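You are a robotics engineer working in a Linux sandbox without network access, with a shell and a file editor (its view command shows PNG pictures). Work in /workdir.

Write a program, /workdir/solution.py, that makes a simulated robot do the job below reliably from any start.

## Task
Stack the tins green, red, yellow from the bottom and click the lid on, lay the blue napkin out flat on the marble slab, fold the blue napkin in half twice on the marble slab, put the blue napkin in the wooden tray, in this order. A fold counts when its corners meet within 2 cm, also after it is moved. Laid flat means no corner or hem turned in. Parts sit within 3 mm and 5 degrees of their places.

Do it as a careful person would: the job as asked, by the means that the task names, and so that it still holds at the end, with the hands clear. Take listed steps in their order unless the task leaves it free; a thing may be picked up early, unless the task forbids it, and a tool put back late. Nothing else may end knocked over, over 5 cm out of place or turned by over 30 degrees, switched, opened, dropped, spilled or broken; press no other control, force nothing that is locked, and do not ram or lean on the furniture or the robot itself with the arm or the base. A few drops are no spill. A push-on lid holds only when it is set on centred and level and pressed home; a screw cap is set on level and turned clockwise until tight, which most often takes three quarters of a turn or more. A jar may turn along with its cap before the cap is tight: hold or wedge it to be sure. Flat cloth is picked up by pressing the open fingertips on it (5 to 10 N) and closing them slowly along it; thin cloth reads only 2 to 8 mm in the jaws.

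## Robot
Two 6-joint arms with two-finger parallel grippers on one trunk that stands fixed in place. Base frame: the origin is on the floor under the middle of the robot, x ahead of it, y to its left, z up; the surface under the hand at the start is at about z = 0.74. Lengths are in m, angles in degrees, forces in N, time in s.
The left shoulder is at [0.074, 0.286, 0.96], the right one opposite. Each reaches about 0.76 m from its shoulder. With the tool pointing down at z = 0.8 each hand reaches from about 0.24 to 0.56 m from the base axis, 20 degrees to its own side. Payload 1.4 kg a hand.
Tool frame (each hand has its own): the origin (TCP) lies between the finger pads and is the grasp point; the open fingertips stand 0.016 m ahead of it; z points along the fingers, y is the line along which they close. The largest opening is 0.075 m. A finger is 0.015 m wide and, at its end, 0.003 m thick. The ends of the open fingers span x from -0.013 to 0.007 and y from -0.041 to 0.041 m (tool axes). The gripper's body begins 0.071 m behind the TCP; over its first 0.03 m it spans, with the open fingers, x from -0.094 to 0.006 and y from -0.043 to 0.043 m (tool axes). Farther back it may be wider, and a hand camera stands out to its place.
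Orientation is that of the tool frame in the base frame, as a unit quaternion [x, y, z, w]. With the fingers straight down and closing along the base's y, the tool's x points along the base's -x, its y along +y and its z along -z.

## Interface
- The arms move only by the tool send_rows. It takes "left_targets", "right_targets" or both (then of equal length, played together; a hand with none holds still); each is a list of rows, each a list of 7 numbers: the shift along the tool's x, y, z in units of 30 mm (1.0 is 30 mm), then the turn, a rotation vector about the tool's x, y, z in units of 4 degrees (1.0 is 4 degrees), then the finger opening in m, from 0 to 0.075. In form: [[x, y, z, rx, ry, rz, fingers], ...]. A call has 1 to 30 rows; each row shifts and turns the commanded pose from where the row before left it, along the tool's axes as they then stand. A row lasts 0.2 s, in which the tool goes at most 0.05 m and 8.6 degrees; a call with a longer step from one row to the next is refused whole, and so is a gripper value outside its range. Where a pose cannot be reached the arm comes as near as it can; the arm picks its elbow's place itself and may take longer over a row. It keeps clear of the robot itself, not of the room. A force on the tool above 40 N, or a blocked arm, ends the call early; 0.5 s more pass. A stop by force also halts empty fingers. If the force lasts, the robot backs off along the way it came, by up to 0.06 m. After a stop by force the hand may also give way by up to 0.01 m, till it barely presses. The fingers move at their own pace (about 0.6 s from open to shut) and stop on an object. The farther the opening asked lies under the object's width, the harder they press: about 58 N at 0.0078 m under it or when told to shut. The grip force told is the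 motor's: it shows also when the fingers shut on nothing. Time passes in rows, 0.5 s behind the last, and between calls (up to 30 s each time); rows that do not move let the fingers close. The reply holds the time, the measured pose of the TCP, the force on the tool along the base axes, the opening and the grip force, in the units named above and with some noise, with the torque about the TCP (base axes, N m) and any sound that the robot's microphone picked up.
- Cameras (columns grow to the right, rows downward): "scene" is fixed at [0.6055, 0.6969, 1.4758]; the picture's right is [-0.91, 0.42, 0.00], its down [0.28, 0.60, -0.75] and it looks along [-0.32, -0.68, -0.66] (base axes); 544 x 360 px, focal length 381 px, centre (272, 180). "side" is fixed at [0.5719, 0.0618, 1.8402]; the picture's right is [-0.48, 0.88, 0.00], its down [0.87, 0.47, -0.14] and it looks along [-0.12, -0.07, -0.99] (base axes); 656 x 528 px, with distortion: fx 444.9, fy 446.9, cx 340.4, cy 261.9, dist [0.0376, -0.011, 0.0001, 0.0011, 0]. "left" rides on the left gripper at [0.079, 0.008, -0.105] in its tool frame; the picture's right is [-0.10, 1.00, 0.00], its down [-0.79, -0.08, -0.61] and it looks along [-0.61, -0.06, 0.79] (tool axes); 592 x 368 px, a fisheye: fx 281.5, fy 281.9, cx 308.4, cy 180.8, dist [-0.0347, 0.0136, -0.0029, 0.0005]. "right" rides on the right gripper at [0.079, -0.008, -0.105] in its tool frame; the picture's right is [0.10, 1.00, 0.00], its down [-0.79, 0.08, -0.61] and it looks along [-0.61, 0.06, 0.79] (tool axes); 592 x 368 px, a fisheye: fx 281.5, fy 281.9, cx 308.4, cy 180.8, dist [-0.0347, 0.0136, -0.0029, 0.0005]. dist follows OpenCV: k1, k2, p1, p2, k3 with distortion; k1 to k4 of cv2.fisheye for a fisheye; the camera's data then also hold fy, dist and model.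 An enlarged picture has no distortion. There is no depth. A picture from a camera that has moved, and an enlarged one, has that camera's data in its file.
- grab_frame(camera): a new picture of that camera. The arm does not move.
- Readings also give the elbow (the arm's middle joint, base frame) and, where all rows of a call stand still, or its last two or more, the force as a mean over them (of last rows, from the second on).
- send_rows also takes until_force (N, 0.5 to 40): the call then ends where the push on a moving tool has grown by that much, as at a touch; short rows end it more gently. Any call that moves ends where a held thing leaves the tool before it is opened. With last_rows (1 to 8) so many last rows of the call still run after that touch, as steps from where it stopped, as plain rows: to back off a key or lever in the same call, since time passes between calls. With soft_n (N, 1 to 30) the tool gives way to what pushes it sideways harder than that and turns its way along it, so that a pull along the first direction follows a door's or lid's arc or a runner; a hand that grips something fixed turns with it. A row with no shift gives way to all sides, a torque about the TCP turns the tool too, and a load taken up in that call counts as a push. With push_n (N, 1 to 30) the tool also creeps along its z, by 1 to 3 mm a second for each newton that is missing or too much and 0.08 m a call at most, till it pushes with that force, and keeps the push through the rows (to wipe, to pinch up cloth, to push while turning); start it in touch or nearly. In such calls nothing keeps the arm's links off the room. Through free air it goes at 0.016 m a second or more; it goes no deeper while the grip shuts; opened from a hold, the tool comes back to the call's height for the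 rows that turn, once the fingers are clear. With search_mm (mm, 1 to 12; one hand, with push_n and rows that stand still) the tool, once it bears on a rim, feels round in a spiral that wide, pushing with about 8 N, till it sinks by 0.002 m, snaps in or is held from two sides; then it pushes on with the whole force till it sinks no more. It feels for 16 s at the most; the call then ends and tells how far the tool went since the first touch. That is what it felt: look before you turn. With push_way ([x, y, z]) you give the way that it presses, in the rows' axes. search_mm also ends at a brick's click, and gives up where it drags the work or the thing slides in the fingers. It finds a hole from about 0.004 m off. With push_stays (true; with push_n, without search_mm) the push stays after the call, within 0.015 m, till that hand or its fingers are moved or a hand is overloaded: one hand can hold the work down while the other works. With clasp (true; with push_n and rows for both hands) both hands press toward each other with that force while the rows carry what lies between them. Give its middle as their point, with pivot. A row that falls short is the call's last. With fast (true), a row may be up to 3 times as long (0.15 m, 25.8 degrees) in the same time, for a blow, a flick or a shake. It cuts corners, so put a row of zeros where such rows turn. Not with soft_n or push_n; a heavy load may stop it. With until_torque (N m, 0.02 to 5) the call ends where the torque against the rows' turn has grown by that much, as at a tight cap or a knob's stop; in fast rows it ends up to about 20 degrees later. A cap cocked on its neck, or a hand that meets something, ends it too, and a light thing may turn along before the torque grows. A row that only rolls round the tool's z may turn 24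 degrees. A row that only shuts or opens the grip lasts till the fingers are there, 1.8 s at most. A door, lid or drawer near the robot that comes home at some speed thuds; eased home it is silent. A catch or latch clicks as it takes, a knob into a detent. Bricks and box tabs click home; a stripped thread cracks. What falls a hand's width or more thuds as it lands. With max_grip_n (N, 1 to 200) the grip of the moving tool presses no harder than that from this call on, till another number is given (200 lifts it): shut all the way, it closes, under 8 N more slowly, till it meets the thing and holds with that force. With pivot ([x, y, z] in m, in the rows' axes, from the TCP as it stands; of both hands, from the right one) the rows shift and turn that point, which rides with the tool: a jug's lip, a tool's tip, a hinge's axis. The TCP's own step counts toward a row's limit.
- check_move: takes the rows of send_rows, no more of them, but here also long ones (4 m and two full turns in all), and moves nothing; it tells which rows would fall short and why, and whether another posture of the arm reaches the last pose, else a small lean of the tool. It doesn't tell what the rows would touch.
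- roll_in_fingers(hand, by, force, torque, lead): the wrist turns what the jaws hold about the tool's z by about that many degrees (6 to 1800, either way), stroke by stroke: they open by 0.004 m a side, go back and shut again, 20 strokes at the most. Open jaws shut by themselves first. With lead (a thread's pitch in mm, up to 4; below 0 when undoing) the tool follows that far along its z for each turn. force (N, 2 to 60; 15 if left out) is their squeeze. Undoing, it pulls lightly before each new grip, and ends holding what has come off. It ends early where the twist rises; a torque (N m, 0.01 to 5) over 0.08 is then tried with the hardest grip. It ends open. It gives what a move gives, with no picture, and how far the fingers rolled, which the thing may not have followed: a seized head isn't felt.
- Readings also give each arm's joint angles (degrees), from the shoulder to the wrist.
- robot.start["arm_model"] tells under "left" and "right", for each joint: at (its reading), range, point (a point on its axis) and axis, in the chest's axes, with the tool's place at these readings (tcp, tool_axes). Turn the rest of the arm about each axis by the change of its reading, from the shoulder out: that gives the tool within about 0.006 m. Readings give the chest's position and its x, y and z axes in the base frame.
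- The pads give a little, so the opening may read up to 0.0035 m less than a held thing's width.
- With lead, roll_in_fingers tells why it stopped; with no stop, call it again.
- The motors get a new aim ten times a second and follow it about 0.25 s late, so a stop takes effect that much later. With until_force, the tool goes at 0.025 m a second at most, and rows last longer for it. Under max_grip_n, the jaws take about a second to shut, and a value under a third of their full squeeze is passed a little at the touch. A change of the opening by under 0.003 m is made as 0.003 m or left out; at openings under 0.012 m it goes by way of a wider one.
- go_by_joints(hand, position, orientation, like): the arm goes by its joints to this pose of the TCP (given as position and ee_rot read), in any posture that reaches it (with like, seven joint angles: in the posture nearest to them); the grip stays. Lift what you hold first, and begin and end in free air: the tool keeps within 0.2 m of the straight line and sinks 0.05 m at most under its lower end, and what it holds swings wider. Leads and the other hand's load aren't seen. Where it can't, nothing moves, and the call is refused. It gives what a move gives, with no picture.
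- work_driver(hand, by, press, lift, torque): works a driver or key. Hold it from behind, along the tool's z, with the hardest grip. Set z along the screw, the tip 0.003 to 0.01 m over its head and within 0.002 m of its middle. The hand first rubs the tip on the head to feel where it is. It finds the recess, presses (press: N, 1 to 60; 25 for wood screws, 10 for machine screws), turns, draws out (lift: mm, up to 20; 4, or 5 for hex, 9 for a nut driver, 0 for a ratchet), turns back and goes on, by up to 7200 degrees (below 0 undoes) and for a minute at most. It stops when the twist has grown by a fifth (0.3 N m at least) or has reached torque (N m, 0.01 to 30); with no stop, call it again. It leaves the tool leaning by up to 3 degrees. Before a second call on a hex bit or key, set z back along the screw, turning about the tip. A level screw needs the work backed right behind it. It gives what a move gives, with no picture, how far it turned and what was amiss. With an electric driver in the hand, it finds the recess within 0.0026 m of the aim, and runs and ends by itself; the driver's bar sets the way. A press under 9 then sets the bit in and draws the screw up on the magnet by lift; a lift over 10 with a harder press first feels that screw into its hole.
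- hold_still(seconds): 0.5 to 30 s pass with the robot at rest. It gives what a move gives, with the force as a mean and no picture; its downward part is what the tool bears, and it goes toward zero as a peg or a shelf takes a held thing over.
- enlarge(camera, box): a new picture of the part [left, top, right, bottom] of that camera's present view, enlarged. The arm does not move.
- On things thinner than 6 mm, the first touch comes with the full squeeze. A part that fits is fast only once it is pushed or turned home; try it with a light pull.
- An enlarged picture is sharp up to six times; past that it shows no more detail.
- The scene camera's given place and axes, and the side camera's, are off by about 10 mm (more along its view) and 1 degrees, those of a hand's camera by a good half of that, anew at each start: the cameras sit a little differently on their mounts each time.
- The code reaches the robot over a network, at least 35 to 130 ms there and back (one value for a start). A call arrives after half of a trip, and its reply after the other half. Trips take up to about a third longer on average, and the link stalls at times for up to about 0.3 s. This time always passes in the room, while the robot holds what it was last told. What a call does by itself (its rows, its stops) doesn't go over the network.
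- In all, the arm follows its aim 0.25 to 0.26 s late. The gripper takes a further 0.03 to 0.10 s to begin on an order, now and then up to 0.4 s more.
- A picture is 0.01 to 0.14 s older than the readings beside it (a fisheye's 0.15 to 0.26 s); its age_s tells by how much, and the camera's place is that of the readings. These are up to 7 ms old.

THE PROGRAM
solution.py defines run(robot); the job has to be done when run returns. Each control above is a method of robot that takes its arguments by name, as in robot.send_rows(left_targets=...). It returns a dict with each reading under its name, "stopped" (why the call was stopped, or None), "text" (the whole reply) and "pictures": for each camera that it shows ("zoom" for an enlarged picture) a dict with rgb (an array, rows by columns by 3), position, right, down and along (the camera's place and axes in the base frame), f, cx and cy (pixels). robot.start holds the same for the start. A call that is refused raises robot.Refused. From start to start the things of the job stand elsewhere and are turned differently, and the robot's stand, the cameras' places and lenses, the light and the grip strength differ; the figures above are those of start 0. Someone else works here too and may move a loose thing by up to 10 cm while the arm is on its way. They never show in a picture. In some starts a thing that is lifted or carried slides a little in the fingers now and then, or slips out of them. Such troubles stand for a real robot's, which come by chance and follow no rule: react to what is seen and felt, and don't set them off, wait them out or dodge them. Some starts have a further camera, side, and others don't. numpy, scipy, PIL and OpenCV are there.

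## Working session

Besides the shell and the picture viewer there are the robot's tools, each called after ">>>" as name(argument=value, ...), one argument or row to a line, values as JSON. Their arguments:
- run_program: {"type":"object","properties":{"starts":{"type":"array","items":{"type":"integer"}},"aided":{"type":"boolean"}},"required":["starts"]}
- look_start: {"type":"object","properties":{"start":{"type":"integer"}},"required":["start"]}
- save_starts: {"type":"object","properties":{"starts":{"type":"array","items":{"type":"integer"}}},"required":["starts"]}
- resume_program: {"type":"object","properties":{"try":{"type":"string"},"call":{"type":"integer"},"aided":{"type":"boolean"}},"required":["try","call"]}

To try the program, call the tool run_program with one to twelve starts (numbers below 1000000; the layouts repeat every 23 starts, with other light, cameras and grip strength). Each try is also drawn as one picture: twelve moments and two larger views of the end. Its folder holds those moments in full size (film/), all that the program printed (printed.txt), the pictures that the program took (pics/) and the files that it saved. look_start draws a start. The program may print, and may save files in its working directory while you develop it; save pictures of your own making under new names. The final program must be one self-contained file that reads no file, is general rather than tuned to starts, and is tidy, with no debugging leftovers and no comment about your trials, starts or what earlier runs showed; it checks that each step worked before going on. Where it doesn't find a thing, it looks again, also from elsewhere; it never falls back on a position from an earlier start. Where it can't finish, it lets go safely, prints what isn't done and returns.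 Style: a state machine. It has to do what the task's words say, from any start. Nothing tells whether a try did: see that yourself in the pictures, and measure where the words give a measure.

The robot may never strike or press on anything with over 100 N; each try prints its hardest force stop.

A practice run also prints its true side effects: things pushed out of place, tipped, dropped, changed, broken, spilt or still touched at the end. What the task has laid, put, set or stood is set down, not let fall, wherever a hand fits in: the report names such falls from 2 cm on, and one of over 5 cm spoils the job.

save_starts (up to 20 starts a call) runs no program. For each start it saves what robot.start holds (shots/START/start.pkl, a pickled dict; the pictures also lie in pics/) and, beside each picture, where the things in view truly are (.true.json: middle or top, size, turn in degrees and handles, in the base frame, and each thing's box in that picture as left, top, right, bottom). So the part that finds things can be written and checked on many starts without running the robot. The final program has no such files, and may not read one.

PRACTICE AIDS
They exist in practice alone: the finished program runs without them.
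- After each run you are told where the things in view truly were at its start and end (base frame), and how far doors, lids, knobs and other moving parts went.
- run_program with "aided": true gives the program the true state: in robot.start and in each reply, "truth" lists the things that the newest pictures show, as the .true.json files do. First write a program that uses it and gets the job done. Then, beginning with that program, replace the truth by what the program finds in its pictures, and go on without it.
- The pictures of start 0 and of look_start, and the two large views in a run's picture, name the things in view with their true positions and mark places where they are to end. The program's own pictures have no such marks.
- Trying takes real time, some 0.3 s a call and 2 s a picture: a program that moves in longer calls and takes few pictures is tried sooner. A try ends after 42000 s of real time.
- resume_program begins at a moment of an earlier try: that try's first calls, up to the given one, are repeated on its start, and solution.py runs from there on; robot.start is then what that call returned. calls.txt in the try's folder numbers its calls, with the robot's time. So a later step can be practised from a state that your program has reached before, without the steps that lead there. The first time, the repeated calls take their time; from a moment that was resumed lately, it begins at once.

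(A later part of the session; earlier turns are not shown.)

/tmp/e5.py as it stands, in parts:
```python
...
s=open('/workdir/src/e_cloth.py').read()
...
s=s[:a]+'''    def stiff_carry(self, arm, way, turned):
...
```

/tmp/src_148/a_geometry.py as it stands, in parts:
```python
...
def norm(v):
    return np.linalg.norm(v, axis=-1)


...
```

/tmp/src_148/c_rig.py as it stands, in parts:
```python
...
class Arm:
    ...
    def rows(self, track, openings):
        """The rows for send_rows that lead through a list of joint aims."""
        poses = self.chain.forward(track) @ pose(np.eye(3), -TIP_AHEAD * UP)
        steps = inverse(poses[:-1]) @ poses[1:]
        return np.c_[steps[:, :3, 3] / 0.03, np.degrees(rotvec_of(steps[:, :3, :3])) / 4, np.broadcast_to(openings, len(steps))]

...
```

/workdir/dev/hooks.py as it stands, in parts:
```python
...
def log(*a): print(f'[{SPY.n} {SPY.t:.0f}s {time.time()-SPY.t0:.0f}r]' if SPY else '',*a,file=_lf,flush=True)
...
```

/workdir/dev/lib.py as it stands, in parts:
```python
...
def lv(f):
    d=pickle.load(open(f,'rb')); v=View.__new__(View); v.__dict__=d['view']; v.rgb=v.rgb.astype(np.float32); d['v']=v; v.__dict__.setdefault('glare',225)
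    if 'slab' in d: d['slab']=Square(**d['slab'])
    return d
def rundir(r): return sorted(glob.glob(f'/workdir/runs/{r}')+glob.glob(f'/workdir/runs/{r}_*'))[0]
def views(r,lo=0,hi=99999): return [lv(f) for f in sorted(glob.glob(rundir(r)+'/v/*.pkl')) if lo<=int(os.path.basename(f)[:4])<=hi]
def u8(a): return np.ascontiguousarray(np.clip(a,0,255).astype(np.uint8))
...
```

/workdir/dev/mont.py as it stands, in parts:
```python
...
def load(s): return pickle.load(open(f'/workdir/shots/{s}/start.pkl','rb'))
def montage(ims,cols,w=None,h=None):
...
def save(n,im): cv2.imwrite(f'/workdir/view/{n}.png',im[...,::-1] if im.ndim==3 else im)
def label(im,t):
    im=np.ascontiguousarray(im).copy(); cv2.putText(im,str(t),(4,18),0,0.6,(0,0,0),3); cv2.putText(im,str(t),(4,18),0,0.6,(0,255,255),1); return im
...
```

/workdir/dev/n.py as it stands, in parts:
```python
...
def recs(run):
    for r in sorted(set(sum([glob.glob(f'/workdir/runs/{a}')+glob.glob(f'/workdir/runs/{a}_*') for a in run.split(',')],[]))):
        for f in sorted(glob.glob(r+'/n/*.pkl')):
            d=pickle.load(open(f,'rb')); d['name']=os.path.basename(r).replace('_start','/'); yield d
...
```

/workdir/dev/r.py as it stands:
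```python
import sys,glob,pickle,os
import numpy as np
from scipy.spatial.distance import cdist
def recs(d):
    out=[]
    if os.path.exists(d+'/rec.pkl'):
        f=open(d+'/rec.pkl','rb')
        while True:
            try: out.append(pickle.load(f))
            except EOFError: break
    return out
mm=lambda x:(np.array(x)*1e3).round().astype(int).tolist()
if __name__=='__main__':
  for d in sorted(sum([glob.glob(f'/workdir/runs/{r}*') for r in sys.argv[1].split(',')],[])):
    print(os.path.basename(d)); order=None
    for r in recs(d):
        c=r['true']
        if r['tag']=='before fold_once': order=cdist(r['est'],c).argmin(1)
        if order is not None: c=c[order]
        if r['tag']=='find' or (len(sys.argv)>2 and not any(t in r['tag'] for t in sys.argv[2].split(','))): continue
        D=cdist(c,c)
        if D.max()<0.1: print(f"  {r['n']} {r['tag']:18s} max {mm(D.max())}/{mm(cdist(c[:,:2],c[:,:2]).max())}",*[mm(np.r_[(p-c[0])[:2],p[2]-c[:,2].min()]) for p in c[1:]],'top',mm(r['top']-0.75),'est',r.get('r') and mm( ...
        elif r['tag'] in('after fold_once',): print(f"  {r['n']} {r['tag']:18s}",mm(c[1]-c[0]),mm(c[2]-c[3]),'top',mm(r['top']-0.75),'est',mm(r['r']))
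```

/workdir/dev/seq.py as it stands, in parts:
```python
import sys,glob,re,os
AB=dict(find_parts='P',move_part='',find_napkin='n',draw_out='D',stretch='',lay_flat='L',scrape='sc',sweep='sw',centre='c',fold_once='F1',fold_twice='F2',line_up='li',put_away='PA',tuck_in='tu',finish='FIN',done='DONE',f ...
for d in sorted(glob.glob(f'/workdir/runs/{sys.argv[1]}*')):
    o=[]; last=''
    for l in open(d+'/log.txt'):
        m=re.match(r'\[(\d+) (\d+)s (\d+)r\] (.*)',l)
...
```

View /workdir/view/v.png

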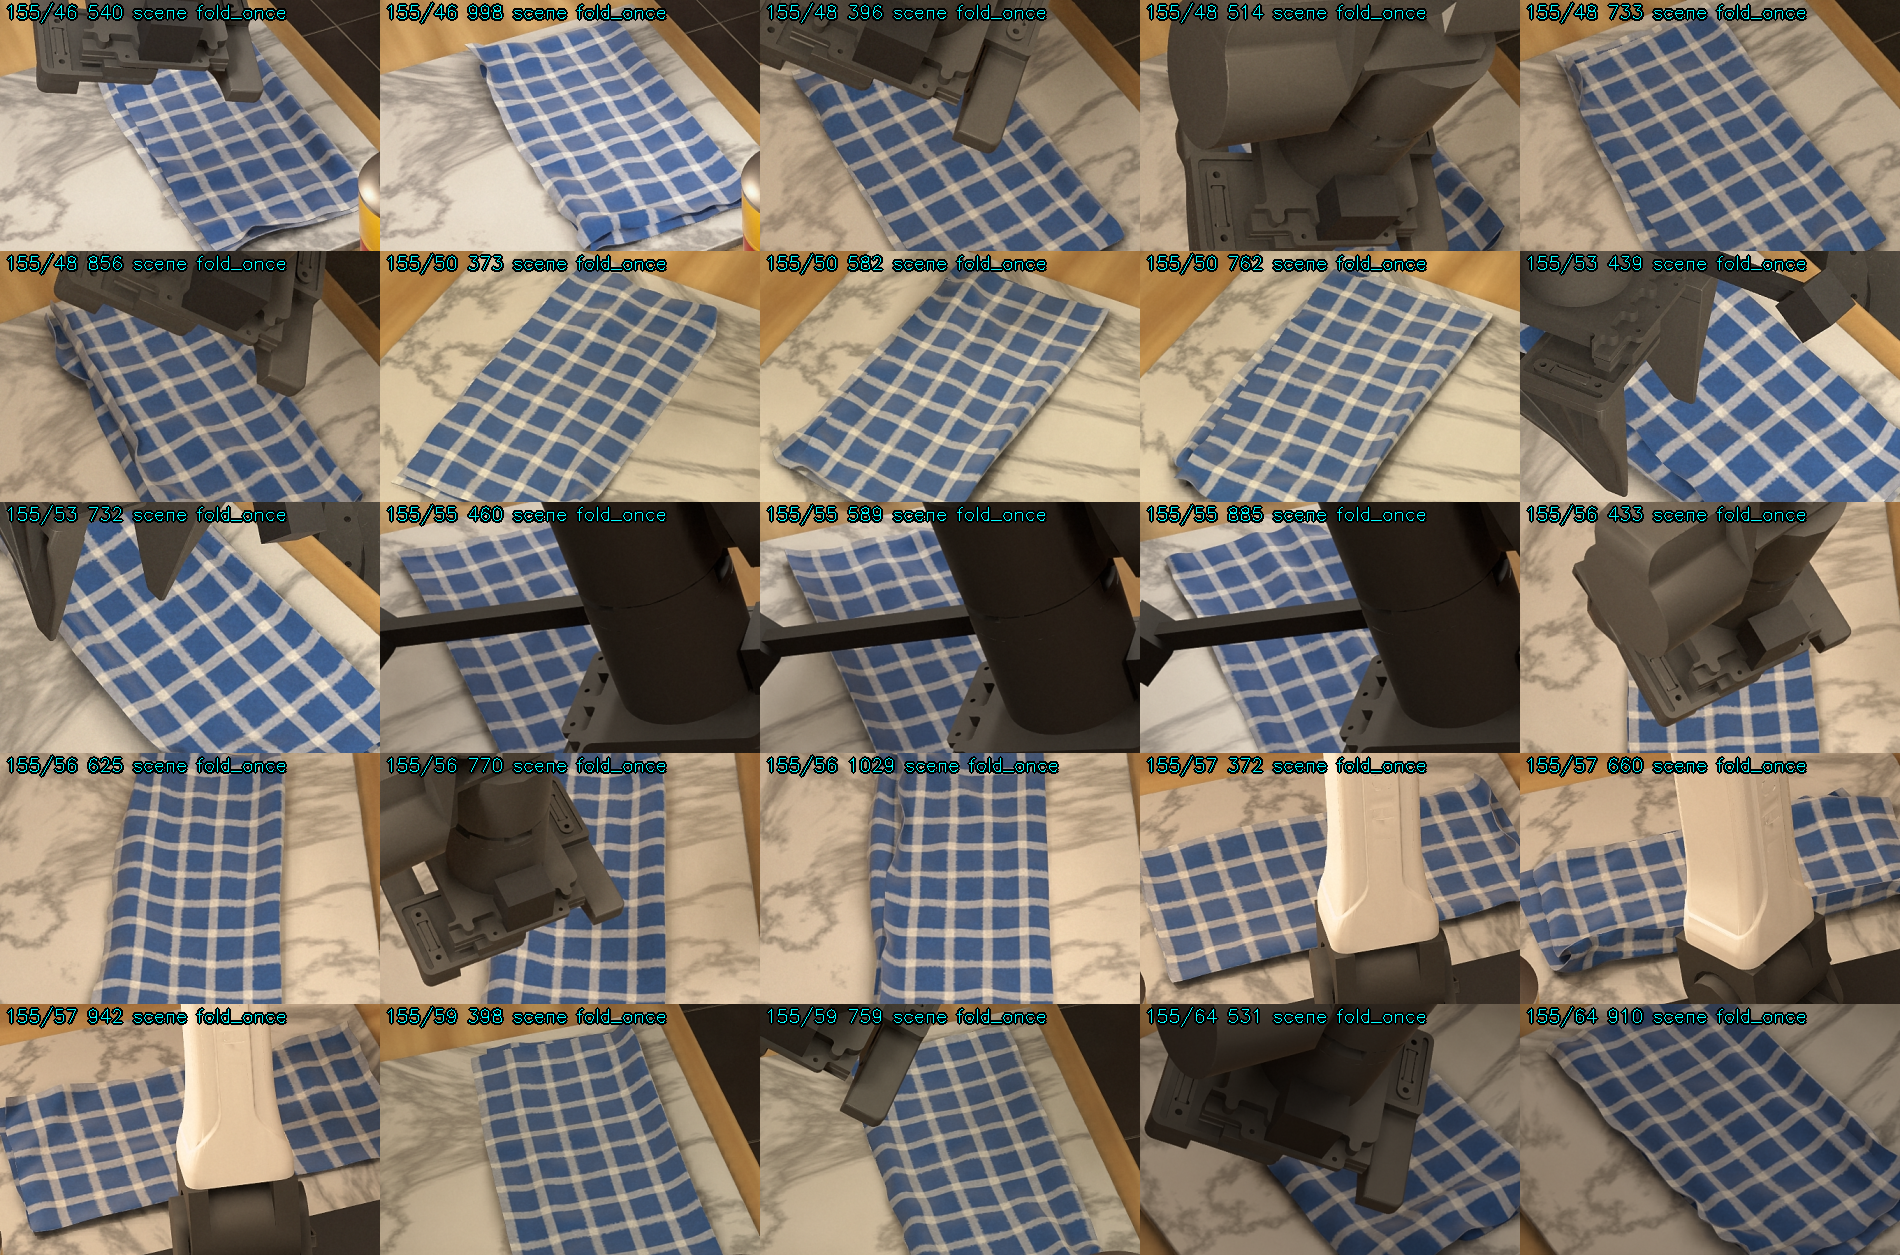

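```bash
cd /workdir/dev && cat > ff.py <<'EOF'
# ff.py runs which(1|2) first count : one row per fold attempt
from lib import *
from r import recs,mm
import re
a=sys.argv[1:]; name={'1':'fold_once','2':'fold_twice'}[a[1]]; rows=[]; S=int(os.environ.get('S',310))
for d in sorted(sum([glob.glob(f'/workdir/runs/{x}*') for x in a[0].split(',')],[])):
    R=recs(d); pp={}
    states=[int(l[1:].split()[0]) for l in open(d+'/log.txt') if '] STATE' in l]
    for r in R:
        if r['tag']=='PP': pp=r['pp']
        if r['tag']=='before '+name: rows.append((d,r['n'],min([s for s in states if s>r['n']]+[10**6]),pp))
ims=[]; print(len(rows)); NC=6
def fit(im): f=min(S/im.shape[1],0.8*S/im.shape[0]); return cv2.resize(im,None,fx=f,fy=f,interpolation=cv2.INTER_AREA)
def plan(f,r):
    n=pickle.load(open(f,'rb')); im=cv2.imdecode(n['im'],1); h=im.shape[0]//2
    px=lambda p:tuple(int(v) for v in (np.array(p)-n['centre'])[:2]*1000+h)
    if n['true'] is not None:
        for p,c in zip(n['true'],[(255,0,0),(255,255,0),(0,255,0),(255,0,255)]): cv2.circle(im,px(p),3,c,1)
    x,y=px(n['c']); return cv2.getRectSubPix(im,(2*r,2*r),(x,y))
for d,lo,hi,pp in rows[int(a[2]):int(a[2])+int(a[3])]:
    num=lambda f:int(os.path.basename(f)[:4]); ns=sorted(glob.glob(d+'/n/*.pkl')); tag=os.path.basename(d).replace('_start','/')
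    row=[label(fit(plan([f for f in ns if num(f)<=lo][-1],180)),f'{tag} {lo}')]
    vs=[lv(f) for f in sorted(glob.glob(d+'/v/*.pkl')) if lo<num(f)<=hi+2]
    k=[i for i,v in enumerate(vs) if 'carried' in v['tag']]
    vs=vs[:k[-1]+1]+[v for v in vs if 'scene fold' in v['tag']][:a[1]=='2'] if k else vs
    row+=[label(fit(u8(v['v'].rgb)),f"{v['n']} {v['tag']} "+(f"{v['opening']*1e3:.1f}" if 'opening' in v else '')) for v in vs[:NC-2]]
    row+=[label(fit(plan(f,180 if a[1]=='1' else 130)),' '.join(f'{v:g}' for k,v in pp.items() if k[-1]==a[1])) for f in ns if lo<num(f)][:1]
    ims+=row+[np.zeros((9,9,3),np.uint8)]*(NC-len(row))
save('v',montage(ims,NC,S,int(0.8*S)))
EOF
python3 ff.py 155 2 0 8
```

```text
16
```

View /workdir/view/v.png

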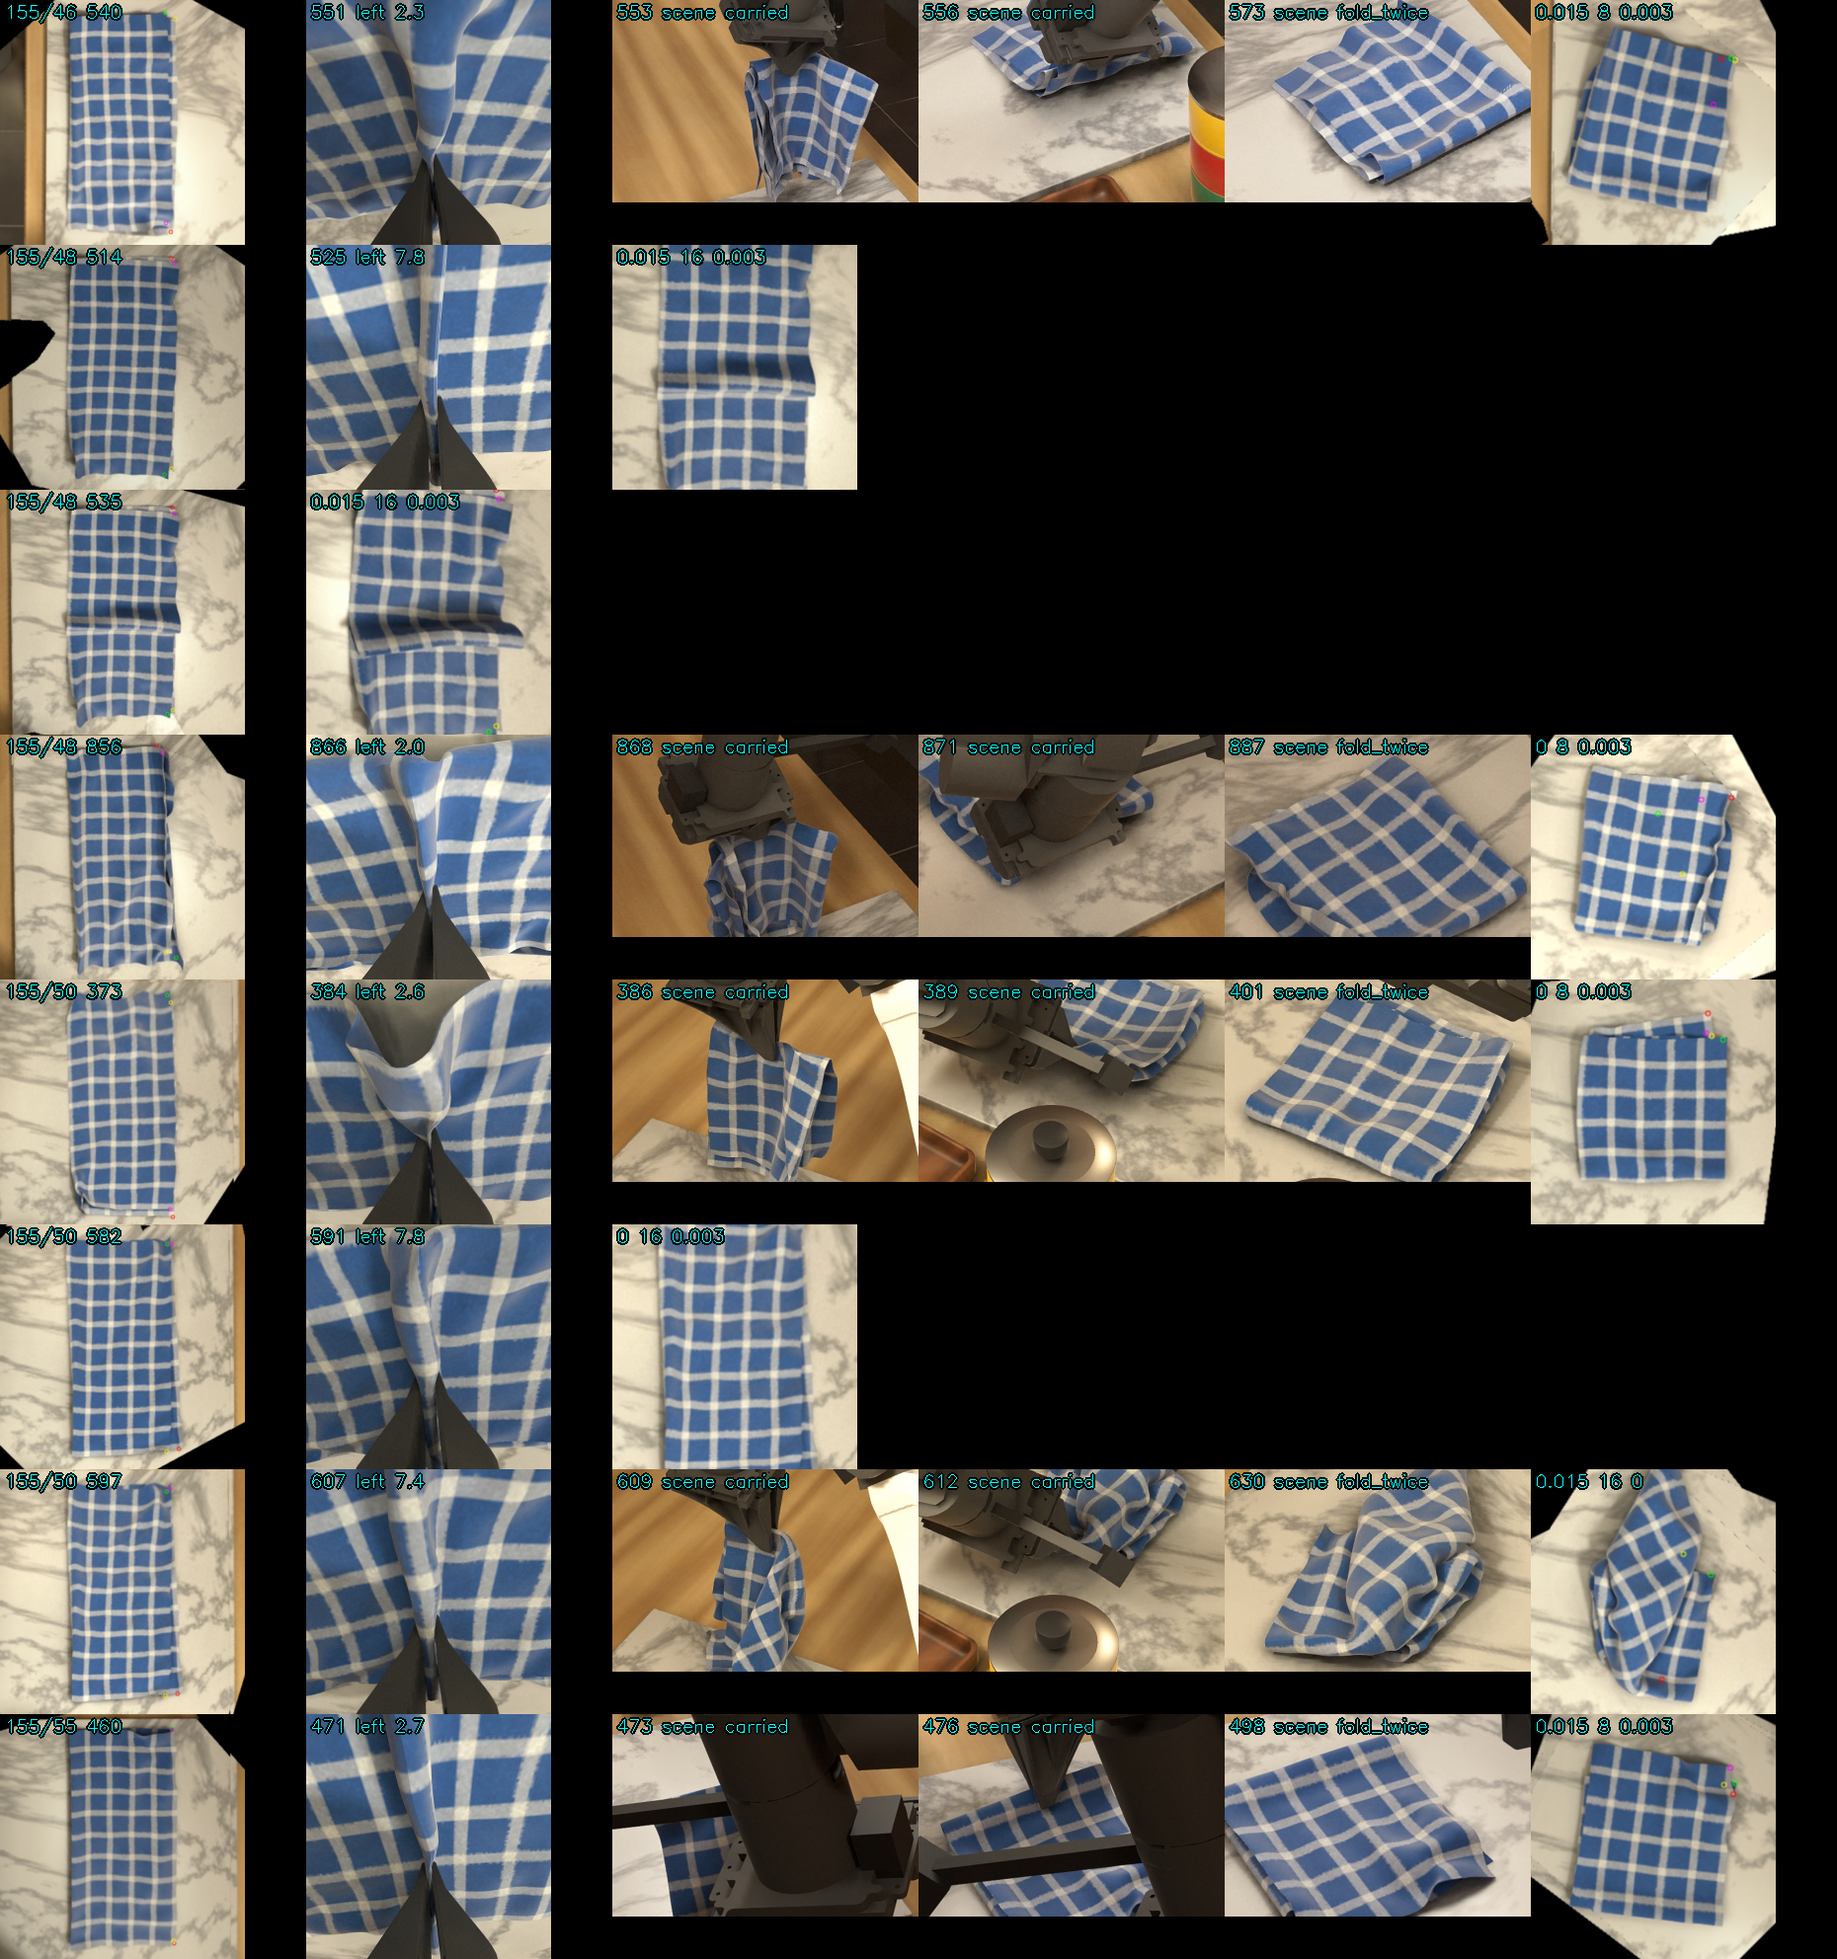

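```bash
cd /workdir/dev && python3 ff.py 155 2 8 8; grep -h -B3 "SETBACK fold_twice.*measured" ../runs/155*/log.txt | cut -c1-300
```

```text
16
[535 877s 2482r] PP {'w1': 0.04, 'lean1': 1.05, 'drag1': 0.06, 'off2': 0.015, 'f2': 16.0, 'lift2': 0.003}
[544 895s 2541r]   REPLY send_rows stopped in row 3 (left hand): the held thing left the tool; the commanded pose is now the measured one ['stopped in row 3 (left hand): the held thing left the tool; the commanded pose is now the measured one'] [37.3, 65.4, 0.0, 52.8, 65.3, 89.5, 40.4] [-41.2, -10.6
[544 895s 2541r]   drawn [('left', 22.1, [-3, 1, 3], 'yaw -0 z [-0.01  0.   -1.  ]')]
[544 895s 2541r] SETBACK fold_twice Setback('the arm was stopped: stopped in row 3 (left hand): the held thing left the tool; the commanded pose is now the measured one') ['fold_twice', 'fold_twice', '_gn', 'gather', 'send', 'send']
--
[433 576s 1372r] PP {'w1': 0.046, 'lean1': 1.05, 'drag1': 0.06, 'off2': 0.015, 'f2': 16.0, 'lift2': 0.003}
[438 591s 1450r]   REPLY send_rows stopped in row 5 (left hand): the held thing left the tool; the commanded pose is now the measured one ['stopped in row 5 (left hand): the held thing left the tool; the commanded pose is now the measured one'] [1.1, 43.0, 0.0, 96.3, 46.4, 88.5, 0.3] [-35.7, -12.6, 
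[438 591s 1450r]   drawn [('left', 20.9, [-3, -1, 7], 'yaw 2 z [-0.01 -0.01 -1.  ]')]
[438 591s 1450r] SETBACK fold_twice Setback('the arm was stopped: stopped in row 5 (left hand): the held thing left the tool; the commanded pose is now the measured one') ['fold_twice', 'fold_twice', '_gn', 'gather', 'send']
```

View /workdir/view/v.png

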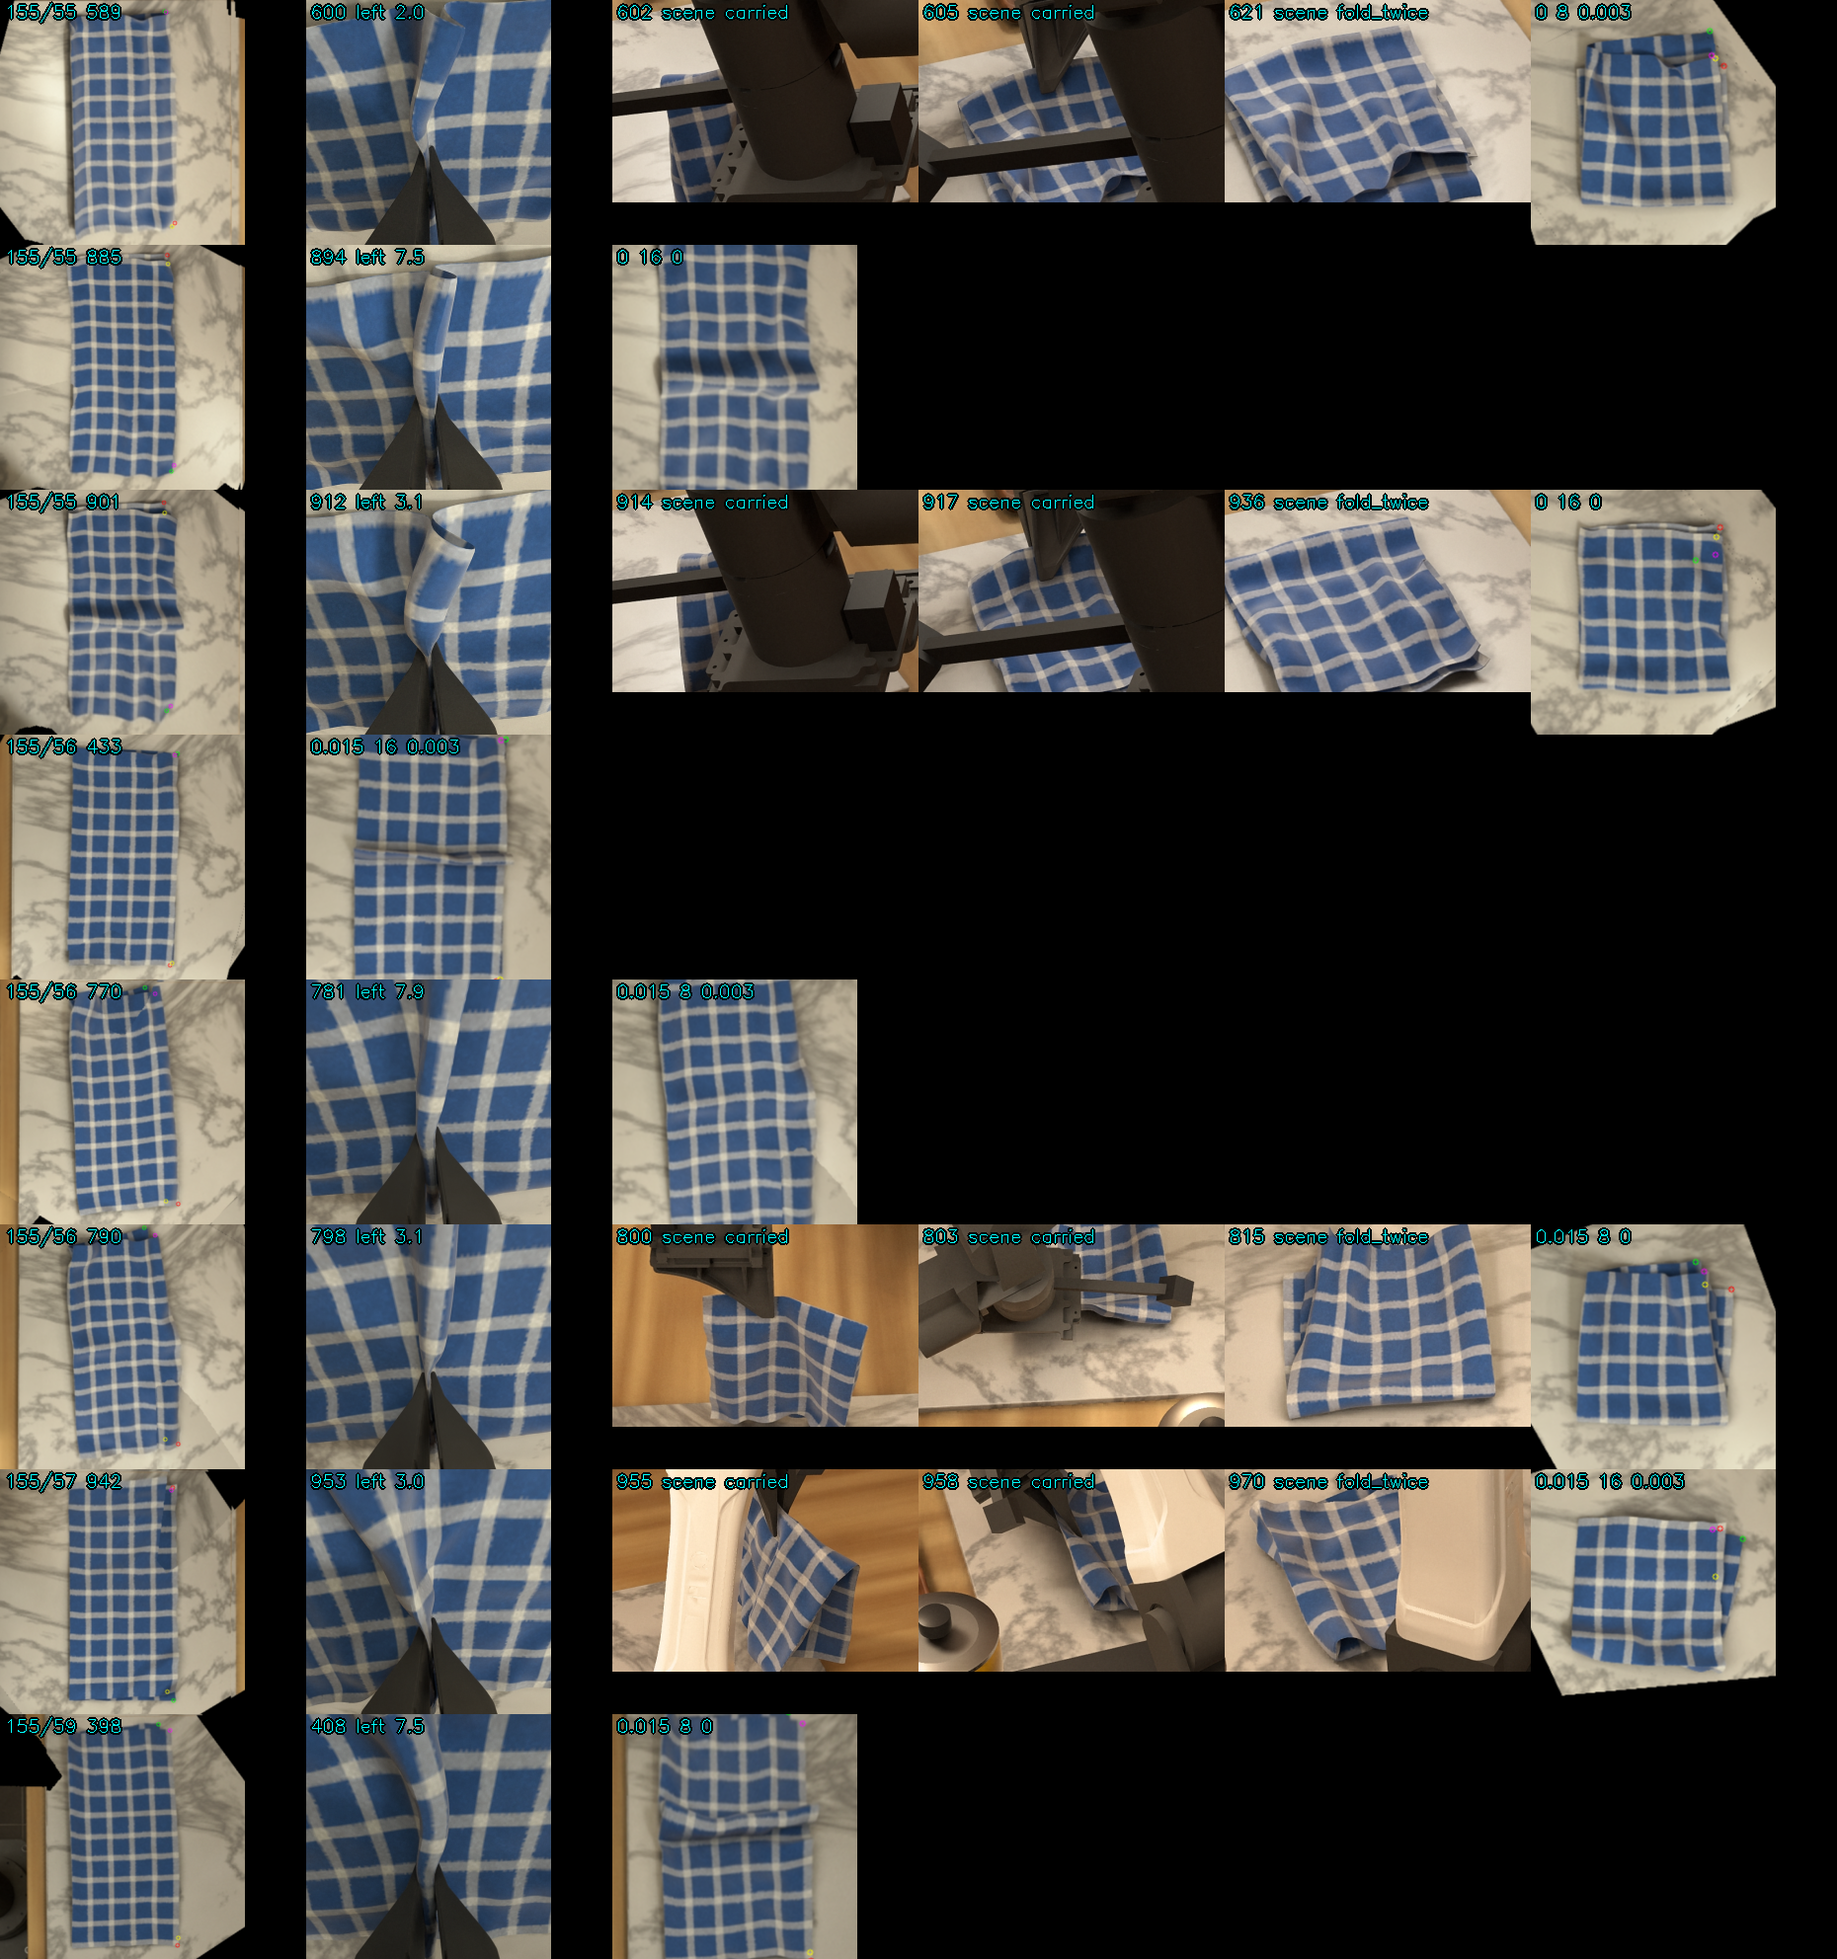

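```bash
cd /workdir/dev && python3 ff.py 155 1 1 8; python3 - <<'EOF'
from r import *
for d in sorted(glob.glob('/workdir/runs/155*')):
    on=False
    for r in recs(d):
        if r['tag']=='PP': pp=r['pp']
        if r['tag']=='before fold_once': order=cdist(r['est'],r['true']).argmin(1); on=True; c=r['true'][order]; s=f"{d[-2:]} {r['n']:4d} w{pp['w1']*1e3:.0f} l{pp['lean1']:.1f} d{pp['drag1']*1e3:02.0f} z{mm(c[:,2]-c[:,2].min())} L{mm(np.linalg.norm(np.roll(c,-1,0)-c,axis=1)-0.31)}"
        if on and r['tag'] in('carried','after fold_once'):
            c=r['true'][order]; s+=f" | {mm(c[1]-c[0])}{mm(c[2]-c[3])}"
        if r['tag']=='after fold_once': print(s.replace(', ',',')); on=False
EOF
```

```text
27
46  505 w46 l0.6 d05 z[1,0,0,0] L[-2,-4,-10,4] | [20,-5,14][-4,-11,14] | [-15,-7,2][-7,-13,-2] | [-14,-8,2][-7,-13,-1]
46  964 w40 l0.6 d05 z[0,4,0,4] L[0,-8,-8,-6] | [19,-32,-2][6,-13,18] | [13,-38,10][2,-7,1] | [12,-38,10][2,-7,1]
48  362 w40 l1.1 d05 z[0,0,8,0] L[3,0,-4,-5] | [1,4,-1][27,8,12] | [1,5,0][-17,13,9] | [1,5,0][-17,12,9]
48  480 w46 l0.6 d60 z[0,9,6,0] L[-1,2,-2,-3] | [2,8,-3][23,6,18] | [4,7,7][-10,9,3] | [4,7,8][-10,9,3]
48  696 w40 l0.6 d05 z[0,11,4,22] L[-19,-1,-13,-12] | [22,25,6][55,30,28] | [-8,21,10][-5,28,17] | [-8,21,11][-5,27,18]
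48  820 w40 l1.1 d05 z[0,9,2,0] L[-24,-8,-8,-7] | [12,-9,2][-3,-9,35] | [-11,-10,5][-14,-8,-8] | [-9,-11,3][-15,-8,-9]
50  338 w46 l0.6 d60 z[0,2,0,3] L[-5,2,-8,-1] | [15,-11,2][7,-12,17] | [-4,-12,2][-4,-11,1] | [-4,-11,4][-4,-11,1]
50  550 w40 l1.1 d05 z[7,12,2,0] L[-9,-11,-7,-6] | [38,-4,5][7,-2,24] | [-5,-1,13][-18,4,-8] | [-6,0,13][-18,4,-8]
50  730 w40 l0.6 d60 z[0,5,7,0] L[-7,-6,-12,-7] | [-1,17,2][5,22,20] | [0,14,2][-14,20,1] | [-1,15,2][-14,20,2]
53  403 w40 l1.1 d60 z[7,0,0,0] L[-11,-3,-13,-3] | [2,-8,21][-5,-15,30] | [6,-41,0][-12,-12,-13] | [8,-39,0][-12,-12,-13]
53  700 w46 l1.1 d05 z[0,0,8,0] L[-33,-20,-26,-2] | [-13,-11,-13][8,-19,24] | [17,-12,-11][-24,-17,8] | [15,-13,-10][-23,-18,8]
55  426 w40 l0.6 d60 z[0,5,0,0] L[0,-1,-1,-7] | [22,6,5][15,7,2] | [0,2,3][1,5,0] | [0,2,3][1,4,0]
55  556 w40 l0.6 d05 z[2,4,0,2] L[-3,-3,0,4] | [16,1,1][5,-5,6] | [2,0,3][5,-4,1] | [2,1,3][4,-5,0]
55  848 w46 l1.1 d05 z[0,25,0,3] L[-12,-11,-8,-2] | [19,16,3][-3,11,7] | [1,13,12][-3,9,0] | [1,13,11][-4,9,0]
56  397 w40 l0.6 d60 z[4,0,0,0] L[-7,-3,-7,-3] | [14,0,7][-2,2,5] | [-4,2,2][-3,3,-1] | [-4,2,2][-3,3,-1]
56  590 w46 l0.6 d60 z[4,7,13,0] L[-9,-5,-13,-2] | [8,4,-6][10,0,-2] | [16,5,-7][33,0,12] | [20,6,-5][32,0,11]
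56  735 w40 l1.1 d60 z[0,0,5,0] L[-14,-3,-9,7] | [-2,9,-11][4,7,-7] | [15,8,-10][18,3,-6] | [15,9,-10][18,4,-7]
56  994 w46 l0.6 d60 z[7,15,14,0] L[-11,-12,-13,0] | [57,-7,33][44,-12,37] | [-31,1,16][15,-7,21] | [-29,1,16][16,-7,21]
57  336 w40 l1.1 d60 z[0,18,1,0] L[0,-13,1,-4] | [19,18,10][5,14,-4] | [-1,15,20][0,0,1] | [-2,16,19][0,0,1]
57  625 w46 l1.1 d05 z[6,0,0,10] L[-7,-9,-6,-23] | [12,-26,15][5,-23,-4] | [-15,-32,-10][5,-24,0] | [-15,-31,-10][6,-24,0]
57  907 w40 l1.1 d05 z[10,8,14,0] L[-5,-9,-10,-10] | [31,-11,-1][7,-10,8] | [2,-5,19][-9,-12,15] | [2,-4,19][-9,-13,15]
59  363 w46 l0.6 d60 z[4,0,0,0] L[3,7,1,1] | [2,11,-12][2,10,1] | [17,9,0][0,11,1] | [17,9,0][-1,11,1]
59  725 w40 l0.6 d60 z[6,0,0,0] L[-4,-11,-8,-13] | [10,8,5][-6,19,11] | [2,14,3][-10,21,-13] | [2,15,3][-9,22,-12]
64  496 w40 l1.1 d05 z[1,0,0,0] L[-6,-2,-1,-5] | [4,7,13][33,22,-4] | [-4,8,1][19,14,-6] | [-5,8,1][20,16,-7]
64  878 w46 l1.1 d60 z[7,2,16,0] L[-8,-15,-17,1] | [0,-14,-3][38,-29,8] | [2,-16,-3][2,-34,19] | [1,-16,-2][2,-33,18]
```

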